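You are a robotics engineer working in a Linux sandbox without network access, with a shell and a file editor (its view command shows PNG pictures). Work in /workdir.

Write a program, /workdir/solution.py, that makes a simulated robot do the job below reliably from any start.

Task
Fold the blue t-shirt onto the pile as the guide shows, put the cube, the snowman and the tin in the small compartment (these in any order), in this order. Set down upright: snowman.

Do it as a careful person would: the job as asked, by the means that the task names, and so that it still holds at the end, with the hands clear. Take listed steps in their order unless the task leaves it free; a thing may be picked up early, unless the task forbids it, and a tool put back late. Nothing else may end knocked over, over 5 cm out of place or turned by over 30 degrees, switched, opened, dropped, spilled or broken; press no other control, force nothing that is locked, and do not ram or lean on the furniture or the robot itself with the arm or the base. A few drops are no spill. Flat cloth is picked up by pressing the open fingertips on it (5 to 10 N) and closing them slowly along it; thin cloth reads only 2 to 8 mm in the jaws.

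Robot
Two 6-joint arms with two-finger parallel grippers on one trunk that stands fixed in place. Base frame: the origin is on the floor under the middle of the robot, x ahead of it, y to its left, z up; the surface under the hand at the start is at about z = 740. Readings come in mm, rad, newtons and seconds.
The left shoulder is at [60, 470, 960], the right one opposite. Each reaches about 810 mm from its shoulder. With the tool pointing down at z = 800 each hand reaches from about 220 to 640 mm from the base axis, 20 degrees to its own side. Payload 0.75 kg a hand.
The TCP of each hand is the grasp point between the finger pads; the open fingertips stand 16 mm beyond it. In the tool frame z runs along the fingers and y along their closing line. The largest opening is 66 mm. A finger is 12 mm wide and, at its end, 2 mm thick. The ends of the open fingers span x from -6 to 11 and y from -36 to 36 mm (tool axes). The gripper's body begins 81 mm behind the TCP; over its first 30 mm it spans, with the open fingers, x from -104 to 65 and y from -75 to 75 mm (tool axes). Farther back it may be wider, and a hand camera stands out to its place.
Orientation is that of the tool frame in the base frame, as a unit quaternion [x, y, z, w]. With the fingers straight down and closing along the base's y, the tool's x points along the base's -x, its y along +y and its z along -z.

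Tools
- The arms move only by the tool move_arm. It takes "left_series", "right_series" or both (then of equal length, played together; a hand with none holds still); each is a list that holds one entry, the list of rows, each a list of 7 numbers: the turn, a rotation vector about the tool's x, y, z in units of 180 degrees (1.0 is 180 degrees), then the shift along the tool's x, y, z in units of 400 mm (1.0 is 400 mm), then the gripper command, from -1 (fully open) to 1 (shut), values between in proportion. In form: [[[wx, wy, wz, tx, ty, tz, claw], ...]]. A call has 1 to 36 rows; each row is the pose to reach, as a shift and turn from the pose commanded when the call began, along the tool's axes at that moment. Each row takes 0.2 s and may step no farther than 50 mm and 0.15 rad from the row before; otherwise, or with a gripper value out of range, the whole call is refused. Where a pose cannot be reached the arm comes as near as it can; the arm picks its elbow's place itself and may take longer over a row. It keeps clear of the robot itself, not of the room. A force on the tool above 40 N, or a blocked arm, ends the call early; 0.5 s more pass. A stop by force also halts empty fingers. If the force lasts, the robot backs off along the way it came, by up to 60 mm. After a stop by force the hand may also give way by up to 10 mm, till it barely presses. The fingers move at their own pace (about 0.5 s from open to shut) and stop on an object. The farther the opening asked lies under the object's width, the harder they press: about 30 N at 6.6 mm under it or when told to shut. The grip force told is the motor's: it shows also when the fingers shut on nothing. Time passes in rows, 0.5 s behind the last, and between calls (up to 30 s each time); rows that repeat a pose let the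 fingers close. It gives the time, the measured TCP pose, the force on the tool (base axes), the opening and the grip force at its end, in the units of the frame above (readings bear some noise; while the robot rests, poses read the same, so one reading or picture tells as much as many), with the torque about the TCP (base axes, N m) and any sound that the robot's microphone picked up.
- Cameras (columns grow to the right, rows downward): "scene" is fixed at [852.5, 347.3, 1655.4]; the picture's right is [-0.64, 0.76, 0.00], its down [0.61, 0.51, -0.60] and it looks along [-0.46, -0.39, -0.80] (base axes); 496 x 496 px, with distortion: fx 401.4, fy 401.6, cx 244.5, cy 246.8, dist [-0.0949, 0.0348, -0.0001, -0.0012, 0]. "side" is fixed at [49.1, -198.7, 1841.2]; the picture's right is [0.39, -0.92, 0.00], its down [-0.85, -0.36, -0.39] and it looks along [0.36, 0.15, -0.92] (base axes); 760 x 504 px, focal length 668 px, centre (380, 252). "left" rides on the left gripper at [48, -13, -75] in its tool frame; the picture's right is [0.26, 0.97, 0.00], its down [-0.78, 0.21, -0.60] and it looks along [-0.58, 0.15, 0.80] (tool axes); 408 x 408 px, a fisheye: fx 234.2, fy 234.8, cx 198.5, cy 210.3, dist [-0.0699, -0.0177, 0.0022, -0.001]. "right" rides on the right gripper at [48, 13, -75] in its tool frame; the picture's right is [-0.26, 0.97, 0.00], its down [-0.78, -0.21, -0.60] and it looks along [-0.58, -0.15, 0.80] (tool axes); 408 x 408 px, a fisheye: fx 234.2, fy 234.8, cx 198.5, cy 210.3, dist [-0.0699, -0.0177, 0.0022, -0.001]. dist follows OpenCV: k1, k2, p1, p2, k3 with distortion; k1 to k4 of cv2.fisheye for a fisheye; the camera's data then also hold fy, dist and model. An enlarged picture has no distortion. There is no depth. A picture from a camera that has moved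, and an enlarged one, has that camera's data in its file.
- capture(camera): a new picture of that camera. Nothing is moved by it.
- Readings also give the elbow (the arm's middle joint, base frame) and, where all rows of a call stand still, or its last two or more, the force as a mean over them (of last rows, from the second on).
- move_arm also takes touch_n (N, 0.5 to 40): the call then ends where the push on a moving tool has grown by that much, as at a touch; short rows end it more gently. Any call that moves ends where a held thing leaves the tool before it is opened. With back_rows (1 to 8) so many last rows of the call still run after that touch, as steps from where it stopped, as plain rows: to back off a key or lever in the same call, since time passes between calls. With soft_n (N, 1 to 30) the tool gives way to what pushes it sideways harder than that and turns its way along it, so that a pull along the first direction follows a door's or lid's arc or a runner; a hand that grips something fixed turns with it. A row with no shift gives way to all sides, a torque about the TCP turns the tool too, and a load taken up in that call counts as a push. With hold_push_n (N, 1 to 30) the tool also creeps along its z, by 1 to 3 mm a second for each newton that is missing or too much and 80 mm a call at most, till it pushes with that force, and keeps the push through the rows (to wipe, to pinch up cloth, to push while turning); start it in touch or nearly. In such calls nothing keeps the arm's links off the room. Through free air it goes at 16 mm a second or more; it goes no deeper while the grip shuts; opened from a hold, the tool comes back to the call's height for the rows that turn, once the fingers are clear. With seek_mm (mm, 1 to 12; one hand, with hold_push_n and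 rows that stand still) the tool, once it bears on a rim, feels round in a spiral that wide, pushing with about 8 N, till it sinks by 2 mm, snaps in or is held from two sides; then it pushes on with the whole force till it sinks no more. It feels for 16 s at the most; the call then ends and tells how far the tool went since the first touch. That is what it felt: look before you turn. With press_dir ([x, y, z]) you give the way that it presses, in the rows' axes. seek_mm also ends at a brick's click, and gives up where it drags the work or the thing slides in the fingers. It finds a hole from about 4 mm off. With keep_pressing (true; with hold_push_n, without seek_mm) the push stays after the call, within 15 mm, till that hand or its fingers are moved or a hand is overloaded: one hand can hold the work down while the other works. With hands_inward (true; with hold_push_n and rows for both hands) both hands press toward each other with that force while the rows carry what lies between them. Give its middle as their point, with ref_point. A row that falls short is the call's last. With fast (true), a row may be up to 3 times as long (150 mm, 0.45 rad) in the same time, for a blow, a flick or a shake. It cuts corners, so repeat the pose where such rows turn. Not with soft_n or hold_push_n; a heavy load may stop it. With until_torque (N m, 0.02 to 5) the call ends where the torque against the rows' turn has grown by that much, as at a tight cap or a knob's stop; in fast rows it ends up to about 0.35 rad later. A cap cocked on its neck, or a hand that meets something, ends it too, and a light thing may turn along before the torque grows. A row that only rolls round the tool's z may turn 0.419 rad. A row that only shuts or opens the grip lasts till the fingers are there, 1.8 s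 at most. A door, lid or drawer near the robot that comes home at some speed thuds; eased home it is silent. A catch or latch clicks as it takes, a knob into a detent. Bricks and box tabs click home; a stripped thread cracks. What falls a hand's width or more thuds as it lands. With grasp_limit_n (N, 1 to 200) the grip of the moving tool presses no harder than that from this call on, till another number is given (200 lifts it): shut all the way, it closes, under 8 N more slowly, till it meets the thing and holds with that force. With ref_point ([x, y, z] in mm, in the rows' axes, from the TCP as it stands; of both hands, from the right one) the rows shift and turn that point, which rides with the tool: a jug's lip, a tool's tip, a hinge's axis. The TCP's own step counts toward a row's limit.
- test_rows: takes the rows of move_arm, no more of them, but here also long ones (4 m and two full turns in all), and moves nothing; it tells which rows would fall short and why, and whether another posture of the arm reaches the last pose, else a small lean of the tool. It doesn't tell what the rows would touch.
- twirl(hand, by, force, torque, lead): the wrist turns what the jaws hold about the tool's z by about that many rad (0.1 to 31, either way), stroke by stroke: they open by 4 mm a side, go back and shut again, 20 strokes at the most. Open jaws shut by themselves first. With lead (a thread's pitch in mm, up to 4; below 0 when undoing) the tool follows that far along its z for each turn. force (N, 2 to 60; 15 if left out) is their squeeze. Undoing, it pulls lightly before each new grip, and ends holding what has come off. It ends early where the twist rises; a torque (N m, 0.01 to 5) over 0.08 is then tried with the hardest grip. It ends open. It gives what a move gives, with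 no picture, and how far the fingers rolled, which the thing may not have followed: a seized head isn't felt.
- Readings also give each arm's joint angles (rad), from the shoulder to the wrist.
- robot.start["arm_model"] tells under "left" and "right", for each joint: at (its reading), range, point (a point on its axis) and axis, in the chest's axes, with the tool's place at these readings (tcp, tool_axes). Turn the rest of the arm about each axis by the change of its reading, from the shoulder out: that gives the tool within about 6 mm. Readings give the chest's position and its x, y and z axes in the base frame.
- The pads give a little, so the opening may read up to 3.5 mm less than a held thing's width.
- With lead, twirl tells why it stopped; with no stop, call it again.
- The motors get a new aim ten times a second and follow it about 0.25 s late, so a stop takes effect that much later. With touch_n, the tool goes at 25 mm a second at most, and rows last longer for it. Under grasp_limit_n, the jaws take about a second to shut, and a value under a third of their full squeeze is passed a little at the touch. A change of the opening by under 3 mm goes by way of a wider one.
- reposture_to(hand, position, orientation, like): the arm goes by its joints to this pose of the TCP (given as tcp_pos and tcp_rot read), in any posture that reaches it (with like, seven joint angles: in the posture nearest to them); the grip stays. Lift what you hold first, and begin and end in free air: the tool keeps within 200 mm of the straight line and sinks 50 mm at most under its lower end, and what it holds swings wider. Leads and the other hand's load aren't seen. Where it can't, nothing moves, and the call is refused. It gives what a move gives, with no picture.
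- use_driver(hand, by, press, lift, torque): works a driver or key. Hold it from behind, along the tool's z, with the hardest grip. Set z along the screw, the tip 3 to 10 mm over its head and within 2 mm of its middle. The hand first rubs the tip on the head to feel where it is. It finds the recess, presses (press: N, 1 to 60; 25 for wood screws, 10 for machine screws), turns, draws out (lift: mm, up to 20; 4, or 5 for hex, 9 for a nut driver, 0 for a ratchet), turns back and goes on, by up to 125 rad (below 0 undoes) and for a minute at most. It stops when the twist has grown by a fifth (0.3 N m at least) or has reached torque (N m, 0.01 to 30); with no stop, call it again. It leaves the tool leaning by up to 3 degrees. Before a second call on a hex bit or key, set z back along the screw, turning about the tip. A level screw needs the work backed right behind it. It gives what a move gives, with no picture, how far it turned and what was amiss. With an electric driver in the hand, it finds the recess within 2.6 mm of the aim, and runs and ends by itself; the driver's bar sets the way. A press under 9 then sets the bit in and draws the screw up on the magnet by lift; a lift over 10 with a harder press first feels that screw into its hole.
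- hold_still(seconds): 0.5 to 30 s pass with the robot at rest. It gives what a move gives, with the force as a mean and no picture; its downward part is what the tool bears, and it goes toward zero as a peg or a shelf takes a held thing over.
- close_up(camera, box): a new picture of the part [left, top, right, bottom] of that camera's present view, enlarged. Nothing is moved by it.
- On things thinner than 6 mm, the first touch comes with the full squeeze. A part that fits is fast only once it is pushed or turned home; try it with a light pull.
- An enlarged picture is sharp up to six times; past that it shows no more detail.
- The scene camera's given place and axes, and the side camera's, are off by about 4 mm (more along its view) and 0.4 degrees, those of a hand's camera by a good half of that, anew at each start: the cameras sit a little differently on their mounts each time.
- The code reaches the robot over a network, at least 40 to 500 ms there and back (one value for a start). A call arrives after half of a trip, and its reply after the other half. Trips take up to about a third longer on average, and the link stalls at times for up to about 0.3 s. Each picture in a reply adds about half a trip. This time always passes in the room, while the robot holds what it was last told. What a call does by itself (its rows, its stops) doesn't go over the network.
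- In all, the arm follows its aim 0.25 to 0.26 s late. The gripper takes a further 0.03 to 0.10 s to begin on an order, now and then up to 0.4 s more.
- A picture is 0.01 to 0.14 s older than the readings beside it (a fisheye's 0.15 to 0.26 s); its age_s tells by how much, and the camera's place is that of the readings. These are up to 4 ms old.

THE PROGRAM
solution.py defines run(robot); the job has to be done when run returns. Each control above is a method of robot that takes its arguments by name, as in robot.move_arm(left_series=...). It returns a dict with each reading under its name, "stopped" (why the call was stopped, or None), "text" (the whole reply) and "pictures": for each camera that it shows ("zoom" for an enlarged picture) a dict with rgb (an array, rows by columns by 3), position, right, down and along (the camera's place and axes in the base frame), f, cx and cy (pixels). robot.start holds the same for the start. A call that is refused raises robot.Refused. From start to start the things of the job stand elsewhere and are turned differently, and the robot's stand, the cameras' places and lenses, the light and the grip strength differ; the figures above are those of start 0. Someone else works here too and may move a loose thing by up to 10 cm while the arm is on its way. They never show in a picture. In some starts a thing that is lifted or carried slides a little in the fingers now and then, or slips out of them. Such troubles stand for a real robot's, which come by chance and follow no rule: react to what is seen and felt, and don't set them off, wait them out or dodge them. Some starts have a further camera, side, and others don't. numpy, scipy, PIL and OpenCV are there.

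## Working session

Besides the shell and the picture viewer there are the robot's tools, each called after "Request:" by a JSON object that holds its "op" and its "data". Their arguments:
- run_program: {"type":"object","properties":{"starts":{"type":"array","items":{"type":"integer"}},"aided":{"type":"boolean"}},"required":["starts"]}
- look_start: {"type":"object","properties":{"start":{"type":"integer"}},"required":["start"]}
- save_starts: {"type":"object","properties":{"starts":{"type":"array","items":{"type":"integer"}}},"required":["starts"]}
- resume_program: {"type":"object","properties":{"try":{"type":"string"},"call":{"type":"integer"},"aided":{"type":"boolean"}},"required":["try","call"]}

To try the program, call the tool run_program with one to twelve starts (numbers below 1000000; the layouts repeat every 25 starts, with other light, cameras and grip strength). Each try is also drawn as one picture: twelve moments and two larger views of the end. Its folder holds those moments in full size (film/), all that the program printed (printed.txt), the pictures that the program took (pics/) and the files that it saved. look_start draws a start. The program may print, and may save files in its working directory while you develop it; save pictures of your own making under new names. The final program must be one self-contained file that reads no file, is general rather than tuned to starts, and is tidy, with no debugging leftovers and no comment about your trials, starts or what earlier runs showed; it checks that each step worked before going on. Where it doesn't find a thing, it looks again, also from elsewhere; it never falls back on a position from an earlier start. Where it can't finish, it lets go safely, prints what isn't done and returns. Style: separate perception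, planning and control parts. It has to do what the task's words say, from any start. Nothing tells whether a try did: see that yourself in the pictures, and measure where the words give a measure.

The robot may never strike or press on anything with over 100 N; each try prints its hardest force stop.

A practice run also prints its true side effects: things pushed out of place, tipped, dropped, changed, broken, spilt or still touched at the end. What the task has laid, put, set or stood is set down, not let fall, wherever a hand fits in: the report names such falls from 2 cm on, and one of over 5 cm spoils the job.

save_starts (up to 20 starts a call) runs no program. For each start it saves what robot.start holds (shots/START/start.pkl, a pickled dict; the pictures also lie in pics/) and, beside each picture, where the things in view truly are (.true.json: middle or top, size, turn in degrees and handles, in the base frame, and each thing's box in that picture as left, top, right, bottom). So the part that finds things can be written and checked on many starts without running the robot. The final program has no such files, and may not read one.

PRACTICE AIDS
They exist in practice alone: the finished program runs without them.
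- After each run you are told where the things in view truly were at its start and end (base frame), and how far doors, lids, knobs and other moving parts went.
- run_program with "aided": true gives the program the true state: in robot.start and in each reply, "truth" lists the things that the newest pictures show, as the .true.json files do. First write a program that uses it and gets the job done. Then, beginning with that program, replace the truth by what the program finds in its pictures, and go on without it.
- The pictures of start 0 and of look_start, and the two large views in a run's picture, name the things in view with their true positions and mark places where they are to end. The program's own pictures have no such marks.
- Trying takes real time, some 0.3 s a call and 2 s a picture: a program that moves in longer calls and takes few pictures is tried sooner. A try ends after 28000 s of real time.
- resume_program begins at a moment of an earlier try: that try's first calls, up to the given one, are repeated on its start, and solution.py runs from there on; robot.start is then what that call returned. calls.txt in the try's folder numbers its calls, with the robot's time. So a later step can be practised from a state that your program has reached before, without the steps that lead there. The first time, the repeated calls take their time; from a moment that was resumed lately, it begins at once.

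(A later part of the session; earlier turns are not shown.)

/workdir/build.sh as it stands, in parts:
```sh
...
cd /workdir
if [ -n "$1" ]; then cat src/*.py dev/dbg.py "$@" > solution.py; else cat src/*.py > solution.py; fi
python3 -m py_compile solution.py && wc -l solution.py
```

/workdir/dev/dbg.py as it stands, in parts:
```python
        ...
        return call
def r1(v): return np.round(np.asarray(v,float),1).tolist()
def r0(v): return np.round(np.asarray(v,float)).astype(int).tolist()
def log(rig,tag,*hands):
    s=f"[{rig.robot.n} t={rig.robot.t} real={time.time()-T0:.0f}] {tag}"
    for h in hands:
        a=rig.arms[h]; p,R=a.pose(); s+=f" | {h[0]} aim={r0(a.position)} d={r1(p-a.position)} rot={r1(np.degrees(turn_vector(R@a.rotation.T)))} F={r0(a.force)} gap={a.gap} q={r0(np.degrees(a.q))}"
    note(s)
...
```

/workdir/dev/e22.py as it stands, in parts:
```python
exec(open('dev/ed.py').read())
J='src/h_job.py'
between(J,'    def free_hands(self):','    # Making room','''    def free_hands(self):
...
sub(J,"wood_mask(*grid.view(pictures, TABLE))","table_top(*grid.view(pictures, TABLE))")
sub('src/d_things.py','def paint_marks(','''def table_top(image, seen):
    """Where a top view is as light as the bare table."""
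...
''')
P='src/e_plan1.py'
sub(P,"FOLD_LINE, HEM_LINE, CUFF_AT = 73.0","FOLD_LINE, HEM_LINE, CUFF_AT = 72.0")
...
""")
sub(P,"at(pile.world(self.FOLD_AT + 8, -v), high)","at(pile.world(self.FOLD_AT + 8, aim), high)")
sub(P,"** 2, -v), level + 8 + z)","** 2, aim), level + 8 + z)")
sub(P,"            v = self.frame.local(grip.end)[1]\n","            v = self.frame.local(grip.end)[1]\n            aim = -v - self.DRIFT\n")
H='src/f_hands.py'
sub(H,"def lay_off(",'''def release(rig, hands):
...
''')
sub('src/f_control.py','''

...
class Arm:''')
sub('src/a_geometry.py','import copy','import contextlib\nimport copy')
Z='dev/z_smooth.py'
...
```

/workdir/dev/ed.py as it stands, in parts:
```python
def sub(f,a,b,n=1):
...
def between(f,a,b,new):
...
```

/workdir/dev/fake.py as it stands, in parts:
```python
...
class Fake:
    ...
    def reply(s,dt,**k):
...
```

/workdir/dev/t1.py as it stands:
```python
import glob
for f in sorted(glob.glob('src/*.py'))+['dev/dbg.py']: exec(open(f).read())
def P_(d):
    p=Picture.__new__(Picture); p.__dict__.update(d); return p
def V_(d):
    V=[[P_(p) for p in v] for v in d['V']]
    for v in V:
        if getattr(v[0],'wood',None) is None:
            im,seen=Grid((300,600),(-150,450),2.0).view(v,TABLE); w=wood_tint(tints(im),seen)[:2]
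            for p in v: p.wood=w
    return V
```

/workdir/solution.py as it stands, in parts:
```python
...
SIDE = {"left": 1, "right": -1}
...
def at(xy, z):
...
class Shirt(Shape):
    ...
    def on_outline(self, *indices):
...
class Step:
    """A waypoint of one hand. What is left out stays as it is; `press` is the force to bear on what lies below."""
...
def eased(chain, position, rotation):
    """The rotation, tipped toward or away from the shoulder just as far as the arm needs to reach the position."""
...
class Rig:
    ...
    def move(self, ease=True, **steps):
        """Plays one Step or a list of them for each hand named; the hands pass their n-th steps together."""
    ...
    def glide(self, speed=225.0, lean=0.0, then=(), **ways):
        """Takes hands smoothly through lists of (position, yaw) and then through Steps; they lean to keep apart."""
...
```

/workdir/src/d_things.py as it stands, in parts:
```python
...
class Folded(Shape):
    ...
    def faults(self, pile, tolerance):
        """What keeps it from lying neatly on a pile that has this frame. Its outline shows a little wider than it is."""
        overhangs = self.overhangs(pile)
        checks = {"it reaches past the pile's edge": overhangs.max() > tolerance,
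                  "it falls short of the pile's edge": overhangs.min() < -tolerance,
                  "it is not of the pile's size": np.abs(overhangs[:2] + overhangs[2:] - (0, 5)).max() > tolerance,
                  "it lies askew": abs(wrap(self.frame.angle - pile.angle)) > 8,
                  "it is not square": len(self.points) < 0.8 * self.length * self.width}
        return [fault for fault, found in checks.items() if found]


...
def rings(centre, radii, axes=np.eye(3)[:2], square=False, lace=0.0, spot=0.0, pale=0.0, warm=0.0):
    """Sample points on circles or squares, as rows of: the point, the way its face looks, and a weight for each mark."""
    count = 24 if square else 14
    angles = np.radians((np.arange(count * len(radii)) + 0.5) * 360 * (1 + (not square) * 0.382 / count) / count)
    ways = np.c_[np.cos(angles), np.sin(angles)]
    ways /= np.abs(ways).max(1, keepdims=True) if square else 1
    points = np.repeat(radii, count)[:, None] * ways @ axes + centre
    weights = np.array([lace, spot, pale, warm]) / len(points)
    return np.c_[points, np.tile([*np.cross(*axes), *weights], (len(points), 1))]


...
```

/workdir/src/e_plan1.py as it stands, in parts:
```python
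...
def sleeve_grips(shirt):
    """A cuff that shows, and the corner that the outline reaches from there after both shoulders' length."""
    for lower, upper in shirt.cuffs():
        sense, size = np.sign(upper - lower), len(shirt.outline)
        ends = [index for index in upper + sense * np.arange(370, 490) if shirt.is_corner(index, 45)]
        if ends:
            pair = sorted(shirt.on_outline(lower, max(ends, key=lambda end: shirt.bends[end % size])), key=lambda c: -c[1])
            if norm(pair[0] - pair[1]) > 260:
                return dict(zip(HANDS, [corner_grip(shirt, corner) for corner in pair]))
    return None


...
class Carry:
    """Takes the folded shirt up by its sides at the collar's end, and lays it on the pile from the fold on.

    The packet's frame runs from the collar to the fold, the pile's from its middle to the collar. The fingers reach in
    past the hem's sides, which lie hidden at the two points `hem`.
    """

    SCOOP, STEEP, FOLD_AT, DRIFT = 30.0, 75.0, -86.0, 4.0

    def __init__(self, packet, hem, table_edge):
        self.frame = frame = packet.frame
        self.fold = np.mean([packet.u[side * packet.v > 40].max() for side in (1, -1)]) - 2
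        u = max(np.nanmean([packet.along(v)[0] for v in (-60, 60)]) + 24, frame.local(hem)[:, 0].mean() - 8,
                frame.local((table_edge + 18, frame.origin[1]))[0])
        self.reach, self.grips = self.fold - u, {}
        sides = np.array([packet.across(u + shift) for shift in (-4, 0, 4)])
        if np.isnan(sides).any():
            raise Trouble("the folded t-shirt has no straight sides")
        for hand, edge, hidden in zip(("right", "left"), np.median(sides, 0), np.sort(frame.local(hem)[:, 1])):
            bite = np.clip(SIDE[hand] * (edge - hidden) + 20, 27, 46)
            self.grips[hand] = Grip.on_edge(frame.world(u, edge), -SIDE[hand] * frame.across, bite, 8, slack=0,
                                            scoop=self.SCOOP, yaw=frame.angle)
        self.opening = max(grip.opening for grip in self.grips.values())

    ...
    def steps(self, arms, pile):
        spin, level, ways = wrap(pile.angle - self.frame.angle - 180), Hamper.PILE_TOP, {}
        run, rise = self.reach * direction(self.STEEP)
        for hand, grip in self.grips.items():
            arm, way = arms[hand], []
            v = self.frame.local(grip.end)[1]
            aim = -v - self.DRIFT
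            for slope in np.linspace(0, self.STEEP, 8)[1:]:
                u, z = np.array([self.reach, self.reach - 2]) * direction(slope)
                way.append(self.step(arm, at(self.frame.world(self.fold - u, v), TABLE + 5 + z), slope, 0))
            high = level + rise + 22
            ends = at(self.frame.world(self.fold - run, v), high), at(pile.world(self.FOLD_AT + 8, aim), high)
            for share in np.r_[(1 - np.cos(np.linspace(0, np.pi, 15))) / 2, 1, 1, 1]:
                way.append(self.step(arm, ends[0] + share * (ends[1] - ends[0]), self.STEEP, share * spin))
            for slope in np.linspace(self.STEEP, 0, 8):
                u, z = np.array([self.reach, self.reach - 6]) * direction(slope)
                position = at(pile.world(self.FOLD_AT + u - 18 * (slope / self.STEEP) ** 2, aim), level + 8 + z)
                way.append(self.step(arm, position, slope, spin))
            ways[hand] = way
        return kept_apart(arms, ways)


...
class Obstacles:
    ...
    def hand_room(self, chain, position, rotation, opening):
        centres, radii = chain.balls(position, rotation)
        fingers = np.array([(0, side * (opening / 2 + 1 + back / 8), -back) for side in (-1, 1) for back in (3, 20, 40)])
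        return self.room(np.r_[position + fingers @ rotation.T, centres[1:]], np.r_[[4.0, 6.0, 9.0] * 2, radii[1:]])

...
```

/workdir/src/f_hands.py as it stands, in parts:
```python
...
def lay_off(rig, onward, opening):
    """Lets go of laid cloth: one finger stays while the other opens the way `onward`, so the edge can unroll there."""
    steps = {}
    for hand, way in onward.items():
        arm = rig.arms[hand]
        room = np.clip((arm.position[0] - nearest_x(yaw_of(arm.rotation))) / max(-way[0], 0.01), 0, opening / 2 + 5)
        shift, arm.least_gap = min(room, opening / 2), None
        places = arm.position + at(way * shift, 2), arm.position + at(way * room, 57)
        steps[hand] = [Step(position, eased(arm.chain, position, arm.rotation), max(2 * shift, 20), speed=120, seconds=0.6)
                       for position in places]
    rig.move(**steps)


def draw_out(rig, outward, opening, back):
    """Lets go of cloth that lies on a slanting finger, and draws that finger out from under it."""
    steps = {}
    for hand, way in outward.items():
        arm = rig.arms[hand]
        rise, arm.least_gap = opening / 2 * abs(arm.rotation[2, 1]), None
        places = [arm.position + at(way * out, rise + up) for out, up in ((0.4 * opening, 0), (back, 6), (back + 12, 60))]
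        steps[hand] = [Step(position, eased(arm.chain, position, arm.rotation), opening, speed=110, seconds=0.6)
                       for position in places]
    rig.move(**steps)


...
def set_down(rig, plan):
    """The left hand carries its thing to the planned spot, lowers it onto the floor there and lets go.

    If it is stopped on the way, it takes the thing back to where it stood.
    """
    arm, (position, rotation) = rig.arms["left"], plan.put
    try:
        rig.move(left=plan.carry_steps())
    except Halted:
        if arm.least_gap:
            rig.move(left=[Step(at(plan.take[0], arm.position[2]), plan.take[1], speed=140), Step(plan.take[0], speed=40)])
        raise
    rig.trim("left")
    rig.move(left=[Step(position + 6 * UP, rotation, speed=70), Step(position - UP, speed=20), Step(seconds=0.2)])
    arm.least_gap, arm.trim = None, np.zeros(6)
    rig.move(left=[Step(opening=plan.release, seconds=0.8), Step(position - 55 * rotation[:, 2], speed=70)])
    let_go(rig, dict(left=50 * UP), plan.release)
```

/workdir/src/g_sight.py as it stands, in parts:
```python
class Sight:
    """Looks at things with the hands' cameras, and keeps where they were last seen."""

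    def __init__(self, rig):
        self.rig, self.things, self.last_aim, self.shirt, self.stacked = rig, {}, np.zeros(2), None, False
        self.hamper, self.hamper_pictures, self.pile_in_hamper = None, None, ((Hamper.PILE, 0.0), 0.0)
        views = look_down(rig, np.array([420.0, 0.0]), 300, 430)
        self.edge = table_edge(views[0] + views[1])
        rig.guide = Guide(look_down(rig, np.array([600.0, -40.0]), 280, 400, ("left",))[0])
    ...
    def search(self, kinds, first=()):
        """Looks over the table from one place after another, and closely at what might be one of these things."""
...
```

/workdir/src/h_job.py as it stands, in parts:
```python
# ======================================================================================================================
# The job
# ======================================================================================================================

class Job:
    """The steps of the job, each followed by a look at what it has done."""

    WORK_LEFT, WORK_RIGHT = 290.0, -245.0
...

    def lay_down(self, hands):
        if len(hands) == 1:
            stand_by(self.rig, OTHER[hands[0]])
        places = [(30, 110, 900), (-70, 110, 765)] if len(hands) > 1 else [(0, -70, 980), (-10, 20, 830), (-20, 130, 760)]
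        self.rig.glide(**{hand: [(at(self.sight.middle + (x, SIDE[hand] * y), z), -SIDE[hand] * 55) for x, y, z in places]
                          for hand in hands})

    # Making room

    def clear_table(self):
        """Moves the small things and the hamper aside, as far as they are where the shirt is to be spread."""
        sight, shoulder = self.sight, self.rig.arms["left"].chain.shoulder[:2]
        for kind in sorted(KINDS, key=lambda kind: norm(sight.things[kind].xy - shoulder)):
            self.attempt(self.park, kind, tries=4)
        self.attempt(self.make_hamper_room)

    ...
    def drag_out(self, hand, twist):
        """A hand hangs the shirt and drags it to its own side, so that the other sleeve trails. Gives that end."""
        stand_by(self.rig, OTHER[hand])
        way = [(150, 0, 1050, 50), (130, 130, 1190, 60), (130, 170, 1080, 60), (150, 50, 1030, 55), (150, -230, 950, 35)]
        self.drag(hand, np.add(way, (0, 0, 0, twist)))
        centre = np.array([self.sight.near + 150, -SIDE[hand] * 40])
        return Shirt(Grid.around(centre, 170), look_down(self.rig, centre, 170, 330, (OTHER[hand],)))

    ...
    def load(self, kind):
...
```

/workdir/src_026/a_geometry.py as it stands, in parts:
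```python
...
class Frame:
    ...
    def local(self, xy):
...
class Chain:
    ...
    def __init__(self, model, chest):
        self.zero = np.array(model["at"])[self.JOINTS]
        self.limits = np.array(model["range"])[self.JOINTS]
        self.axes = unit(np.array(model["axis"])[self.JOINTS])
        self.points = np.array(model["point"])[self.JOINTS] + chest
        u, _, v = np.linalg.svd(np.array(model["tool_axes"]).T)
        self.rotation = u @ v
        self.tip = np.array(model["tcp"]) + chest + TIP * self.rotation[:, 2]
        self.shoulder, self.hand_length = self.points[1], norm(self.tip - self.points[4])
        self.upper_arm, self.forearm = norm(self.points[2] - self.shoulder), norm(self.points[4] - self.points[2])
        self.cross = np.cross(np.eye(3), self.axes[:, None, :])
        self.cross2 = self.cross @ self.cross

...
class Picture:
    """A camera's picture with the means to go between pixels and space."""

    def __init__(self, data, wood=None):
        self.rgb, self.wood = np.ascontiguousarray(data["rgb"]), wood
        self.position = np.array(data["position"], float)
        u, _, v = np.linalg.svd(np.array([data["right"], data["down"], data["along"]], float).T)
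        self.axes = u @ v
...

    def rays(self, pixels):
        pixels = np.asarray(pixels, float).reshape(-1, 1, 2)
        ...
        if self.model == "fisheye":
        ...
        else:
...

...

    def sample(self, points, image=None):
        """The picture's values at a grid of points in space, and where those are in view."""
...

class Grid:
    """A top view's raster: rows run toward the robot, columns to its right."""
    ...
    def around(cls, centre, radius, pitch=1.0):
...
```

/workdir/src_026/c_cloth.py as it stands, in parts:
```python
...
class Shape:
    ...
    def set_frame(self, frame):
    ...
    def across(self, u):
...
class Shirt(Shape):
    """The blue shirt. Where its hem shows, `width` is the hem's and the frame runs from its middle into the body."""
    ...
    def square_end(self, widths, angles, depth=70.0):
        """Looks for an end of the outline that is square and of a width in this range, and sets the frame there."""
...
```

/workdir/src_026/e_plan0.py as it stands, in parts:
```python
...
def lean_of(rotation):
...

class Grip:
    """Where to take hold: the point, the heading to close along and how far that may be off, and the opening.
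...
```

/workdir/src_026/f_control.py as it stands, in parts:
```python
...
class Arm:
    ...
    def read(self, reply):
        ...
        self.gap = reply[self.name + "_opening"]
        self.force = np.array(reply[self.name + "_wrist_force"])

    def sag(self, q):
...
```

```bash
cd /workdir && cat > dev/v43.py <<'E'
exec(open('dev/t1.py').read())
import sys
def shirt(d,k,z=744):
    L=pickle.load(open(f'{d}/look{k:03d}.pkl','rb')); return Shirt(Grid.around(L['look'][0],290),V_(L),z),L
for run in sys.argv[1:]:
  for d in sorted(glob.glob(f'runs/{run}_start*')):
    lines=open(d+'/log.txt').read().split('\n'); last=None; flat=None; looks=[]
    for i,l in enumerate(lines):
        m=re.search(r'top\d+ look(\d+)',l)
        if m: last=int(m[1]); looks.append(last)
        if l.startswith('fold_in left cuff') and lines[i-1].startswith('hem'):
            flat,L=shirt(d,last); flat.square_end((222,278),range(360)); out=f"{d[9:]} flat neck {r0(flat.frame.local(L['things']['blue baby t-shirt']['neck']))} hem {r0(flat.frame.local(np.array(L['things']['blue baby t-shirt']['own_corners'][:2]))[:,1])}"
        if l.startswith('strip') and flat is not None:
            s,L=shirt(d,last); s.set_frame(flat.frame); E=np.nan_to_num(np.array([s.across(u) for u in (30,110,190,270)]))
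            n=flat.frame.local(L['things']['blue baby t-shirt']['neck']); out+=f" | strip L{r0(E[:,1])} R{r0(E[:,0])} neck {r0(n)}"
        if l.startswith('packet') and flat is not None:
            s,L=shirt(d,last,750); s.set_frame(flat.frame); E=np.nan_to_num(np.array([s.across(u) for u in (20,80,130)]))
            n=flat.frame.local(L['things']['blue baby t-shirt']['neck']); print(out+f" | packet L{r0(E[:,1])} R{r0(E[:,0])} neck {r0(n)}"); flat=None
E
python3 dev/v43.py 026
```

```text
start126 flat neck [323, -5] hem [-123, 127] | strip L[77, 73, 74, 75] R[-66, -66, -66, -71] neck [323, -5] | packet L[84, 88, 83] R[-79, -67, -59] neck [-29, 4]
start127 flat neck [331, 6] hem [-128, 121] | strip L[58, 61, 67, 81] R[-74, -72, -72, -78] neck [335, 2] | packet L[74, 77, 71] R[-95, -90, -81] neck [-21, -8]
start128 flat neck [335, -5] hem [-133, 119] | strip L[88, 82, 78, 80] R[-62, -61, -63, -62] neck [337, -5] | packet L[106, 96, 96] R[-74, -73, -71] neck [-23, 8]
start130 flat neck [334, 0] hem [-127, 128] | strip L[65, 69, 69, 73] R[-77, -77, -76, -79] neck [337, -3] | packet L[72, 69, 69] R[-96, -91, -87] neck [-25, 0]
start131 flat neck [329, 6] hem [-121, 128] | strip L[60, 63, 65, 71] R[-86, -84, -80, -81] neck [332, 7] | packet L[81, 79, 70] R[-91, -91, -89] neck [-34, 2]
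start134 flat neck [328, 6] hem [-123, 126] | strip L[65, 68, 70, 77] R[-75, -75, -73, -77] neck [331, 5] | packet L[79, 81, 77] R[-87, -80, -76] neck [-20, -4]
start136 flat neck [326, 1] hem [-129, 124] | strip L[87, 80, 84, 89] R[-48, -50, -50, -52] neck [331, 6] | packet L[98, 89, 82] R[-62, -63, -63] neck [-31, 9]
start141 flat neck [334, 7] hem [-130, 127] | strip L[68, 67, 68, 73] R[-83, -80, -79, -77] neck [338, 6] | packet L[88, 82, 73] R[-97, -95, -89] neck [-22, -9]
start141 flat neck [329, -2] hem [-127, 125] | strip L[74, 71, 71, 70] R[-68, -68, -70, -80] neck [332, -10] | packet L[91, 88, 80] R[-81, -81, -77] neck [-30, 6]
start143 flat neck [334, 3] hem [-130, 126] | strip L[53, 58, 64, 69] R[-85, -82, -81, -81] neck [337, 1] | packet L[67, 70, 70] R[-97, -90, -86] neck [-21, -16]
start146 flat neck [331, 11] hem [-127, 130] | strip L[64, 69, 73, 75] R[-85, -81, -76, -77] neck [332, 16] | packet L[69, 70, 71] R[-102, -96, -88] neck [-28, 5]
```

```bash
cd /workdir && python3 - <<'E'
import sys; sys.path.insert(0,'dev')
from ed import *
f='src/e_plan1.py'
sub(f,"SCOOP, STEEP, FOLD_AT, DRIFT = 30.0, 75.0, -86.0, 4.0","SCOOP, STEEP, FOLD_AT = 30.0, 75.0, -86.0")
sub(f,"            aim = -v - self.DRIFT\n",""); sub(f,"self.FOLD_AT + 8, aim)","self.FOLD_AT + 8, -v)"); sub(f,"** 2, aim)","** 2, -v)")
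sub(f,"""            pair = sorted(shirt.on_outline(lower, max(ends, key=lambda end: shirt.bends[end % size])), key=lambda c: -c[1])
""","""            sharpest = max(ends, key=lambda end: shirt.bends[end % size])
            pair = sorted(shirt.on_outline(lower, sharpest), key=lambda corner: -corner[1])
""")
sub(f,"""        fingers = np.array([(0, side * (opening / 2 + 1 + back / 8), -back) for side in (-1, 1) for back in (3, 20, 40)])
""","""        fingers = [(0, side * (opening / 2 + 1 + back / 8), -back) for side in (-1, 1) for back in (3, 20, 40)]
""")
sub(f,"""        self.reach, self.grips""","""        self.reach, self.grips""")
f='src/d_things.py'
sub(f,"What keeps it from lying neatly on a pile that has this frame. Its outline shows a little wider than it is.","What keeps it from lying neatly on a pile with this frame. Its outline shows a little wider than it is.")
sub(f,"Sample points on circles or squares, as rows of: the point, the way its face looks, and a weight for each mark.","Samples on circles or squares, as rows of: the point, the way its face looks, and a weight for each mark.")
f='src/f_hands.py'
sub(f,"""        steps[hand] = [Step(position, eased(arm.chain, position, arm.rotation), max(2 * shift, 20), speed=120, seconds=0.6)
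                       for position in places]""","""        steps[hand] = [Step(place, eased(arm.chain, place, arm.rotation), max(2 * shift, 20), speed=120, seconds=0.6)
                       for place in places]""")
sub(f,"""        places = [arm.position + at(way * out, rise + up) for out, up in ((0.4 * opening, 0), (back, 6), (back + 12, 60))]
        steps[hand] = [Step(position, eased(arm.chain, position, arm.rotation), opening, speed=110, seconds=0.6)
                       for position in places]""","""        places = [arm.position + at(way * out, rise + up)
                  for out, up in ((0.4 * opening, 0), (back, 6), (back + 12, 60))]
        steps[hand] = [Step(place, eased(arm.chain, place, arm.rotation), opening, speed=110, seconds=0.6)
                       for place in places]""")
sub(f,"""            rig.move(left=[Step(at(plan.take[0], arm.position[2]), plan.take[1], speed=140), Step(plan.take[0], speed=40)])
""","""            start, first = plan.take
            rig.move(left=[Step(at(start, arm.position[2]), first, speed=140), Step(start, speed=40)])
""")
f='src/h_job.py'
between(f,"        places = [(30, 110, 900)","    # Making room","""            places = [(0, -70, 980), (-10, 20, 830), (-20, 130, 760)]
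        else:
            places = [(30, 110, 900), (-70, 110, 765)]
        self.rig.glide(**{hand: [(at(self.sight.middle + (x, SIDE[hand] * y), z), -SIDE[hand] * 55)
                                 for x, y, z in places] for hand in hands})

""")
sub(f,"""        way = [(150, 0, 1050, 50), (130, 130, 1190, 60), (130, 170, 1080, 60), (150, 50, 1030, 55), (150, -230, 950, 35)]
""","""        way = [(150, 0, 1050, 50), (130, 130, 1190, 60), (130, 170, 1080, 60), (150, 50, 1030, 55),
               (150, -230, 950, 35)]
""")
sub('src/g_sight.py','class Sight:','''

# ======================================================================================================================
# The job: looking for things
# ======================================================================================================================

class Sight:''')
E
./build.sh; awk 'length>120{print FILENAME":"FNR": "length}' solution.py; python3 - <<'E'
import re,ast,collections
s=open('/workdir/solution.py').read(); t=ast.parse(s)
words=collections.Counter(re.findall(r'\w+',s))
for n in ast.walk(t):
    if isinstance(n,(ast.FunctionDef,ast.ClassDef)) and words[n.name]<2 : print('unused def',n.name)
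    if isinstance(n,ast.Attribute) and isinstance(n.ctx,ast.Store) and not any(isinstance(m,ast.Attribute) and m.attr==n.attr and isinstance(m.ctx,ast.Load) for m in ast.walk(t)): print('unused attr',n.attr,n.lineno)
    if isinstance(n,ast.FunctionDef):
        st={m.id for m in ast.walk(n) if isinstance(m,ast.Name) and isinstance(m.ctx,ast.Store)}|{a.arg for a in n.args.args}
        ld={m.id for m in ast.walk(n) if isinstance(m,ast.Name) and isinstance(m.ctx,ast.Load)}
        if st-ld-{'_','self'}: print('unused in',n.name,st-ld)
    if isinstance(n,ast.Name) and n.id.isupper() and isinstance(n.ctx,ast.Store) and words[n.id]<2: print('unused const',n.id)
print([m.start() and s[:m.start()].count('\n')+1 for m in re.finditer(r'\n\n\n\n|[^\n]\n\n?(def|class) |[^\n=]\n\n?# ====',s) if not s[:m.start()+1].endswith('=')])
E
grep -n "^# [A-Z]" solution.py
```

```text
2561 solution.py
unused def lean_of
unused def on_level
unused attr limits 104
unused attr force 1533
[34, 285, 461, 658, 661, 764, 920, 922, 1166, 1390, 1507, 1937, 2013, 2140]
29:# An outline too odd to be measured shows as an empty or undefined array.
34:# Geometry
285:# Perception: the table's grain, and where the hands truly are
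461:# Perception: cloth
661:# Perception: the hamper and its pile
764:# Perception: the table's edge, the guide and the small things
922:# Planning: postures
1166:# Planning: the shirt
1390:# Planning: the hamper and the small things
1507:# Control
1937:# The job: getting to know the table and the arms
2013:# The job: looking for things
2140:# The job
```

```bash
cd /workdir && grep -n "\.rays(\|\.limits\|\.force\|self.picture" src/*.py dev/dbg.py dev/y_common.py | cut -c1-140; python3 - <<'E'
import sys,glob; sys.path.insert(0,'dev')
from ed import *
between('src/e_plan0.py','def lean_of','class Grip','')
between('src/a_geometry.py','    def rays(self','    def sample(self','')
sub('src/a_geometry.py','        self.limits = np.array(model["range"])[self.JOINTS]\n','')
sub('src/f_control.py','        self.force = np.array(reply[self.name + "_wrist_force"])\n','')
sub('dev/dbg.py',"F={r0(a.force)}","F={r0(rig.robot.last.get(h+'_wrist_force',[0]))}")
sub('dev/dbg.py',"def r1(v)","def lean_of(rotation): return float(np.degrees(np.arccos(np.clip(-rotation[2, 2], -1, 1))))\ndef r1(v)")
sub('src/a_geometry.py',"A camera's picture with the means to go between pixels and space.","A camera's picture with the means to find points of space in it.")
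fs=sorted(glob.glob('src/*.py'))
for f in fs:
    s=open(f).read().strip('\n')+'\n'
    open(f,'w').write(s+('\n\n' if f!=fs[-1] else ''))
E
./build.sh; python3 -c "
import re
s=open('solution.py').read(); print(re.findall(r'.*\n\n\n\n',s)); import solution"; sed -n 1,32p solution.py; cp solution.py final_a.py
```

```text
src/a_geometry.py:104:        self.limits = np.array(model["range"])[self.JOINTS]
src/a_geometry.py:225:        rays = self.rays(pixels)
src/d_things.py:237:        self.kind, self.floor, self.picture, self.fallen = kind, floor, picture, kind.tilt > 0
src/d_things.py:252:            marks, seen = self.picture.sample(bases[:, None] + pattern[:, :3] @ spin, self.marks)
src/d_things.py:253:            facing = np.clip(unit(self.picture.position - bases) @ (pattern[:, 3:6] @ spin).T, 0, 1)
src/f_control.py:28:        self.force = np.array(reply[self.name + "_wrist_force"])
dev/dbg.py:21:        a=rig.arms[h]; p,R=a.pose(); s+=f" | {h[0]} aim={r0(a.position)} d={r1(p-a.position)} rot={r1(np.degrees(turn_vector(R
2545 solution.py
[]
"""Folds the blue t-shirt onto the pile, then puts the cube, the snowman and the tin in the small compartment.

Lengths are in mm and positions in the base frame. A hand's pose is that of the point between its fingertips.
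"""
import contextlib
import copy
import re

import cv2
import numpy as np
from scipy.optimize import least_squares
from scipy.spatial.transform import Rotation

HANDS = ("left", "right")
SIDE = {"left": 1, "right": -1}
OTHER = {"left": "right", "right": "left"}
TABLE = 740.0
TIP = 16.0
OPEN = 66.0
CLOTH_GAP, FIRM_CLOTH_GAP = 0.25, 0.7
PINCH_PRESS = 7.0
UP = np.array([0.0, 0.0, 1.0])


class Trouble(Exception):
    """A step that could not be done."""


# An outline too odd to be measured shows as an empty or undefined array.
SETBACKS = (Trouble, ValueError, IndexError, np.linalg.LinAlgError)
```

```bash
cd /workdir && cmp solution.py final_a.py && wc -l solution.py && python -c "import solution; print('ok')"
```

```text
2545 solution.py
ok
```

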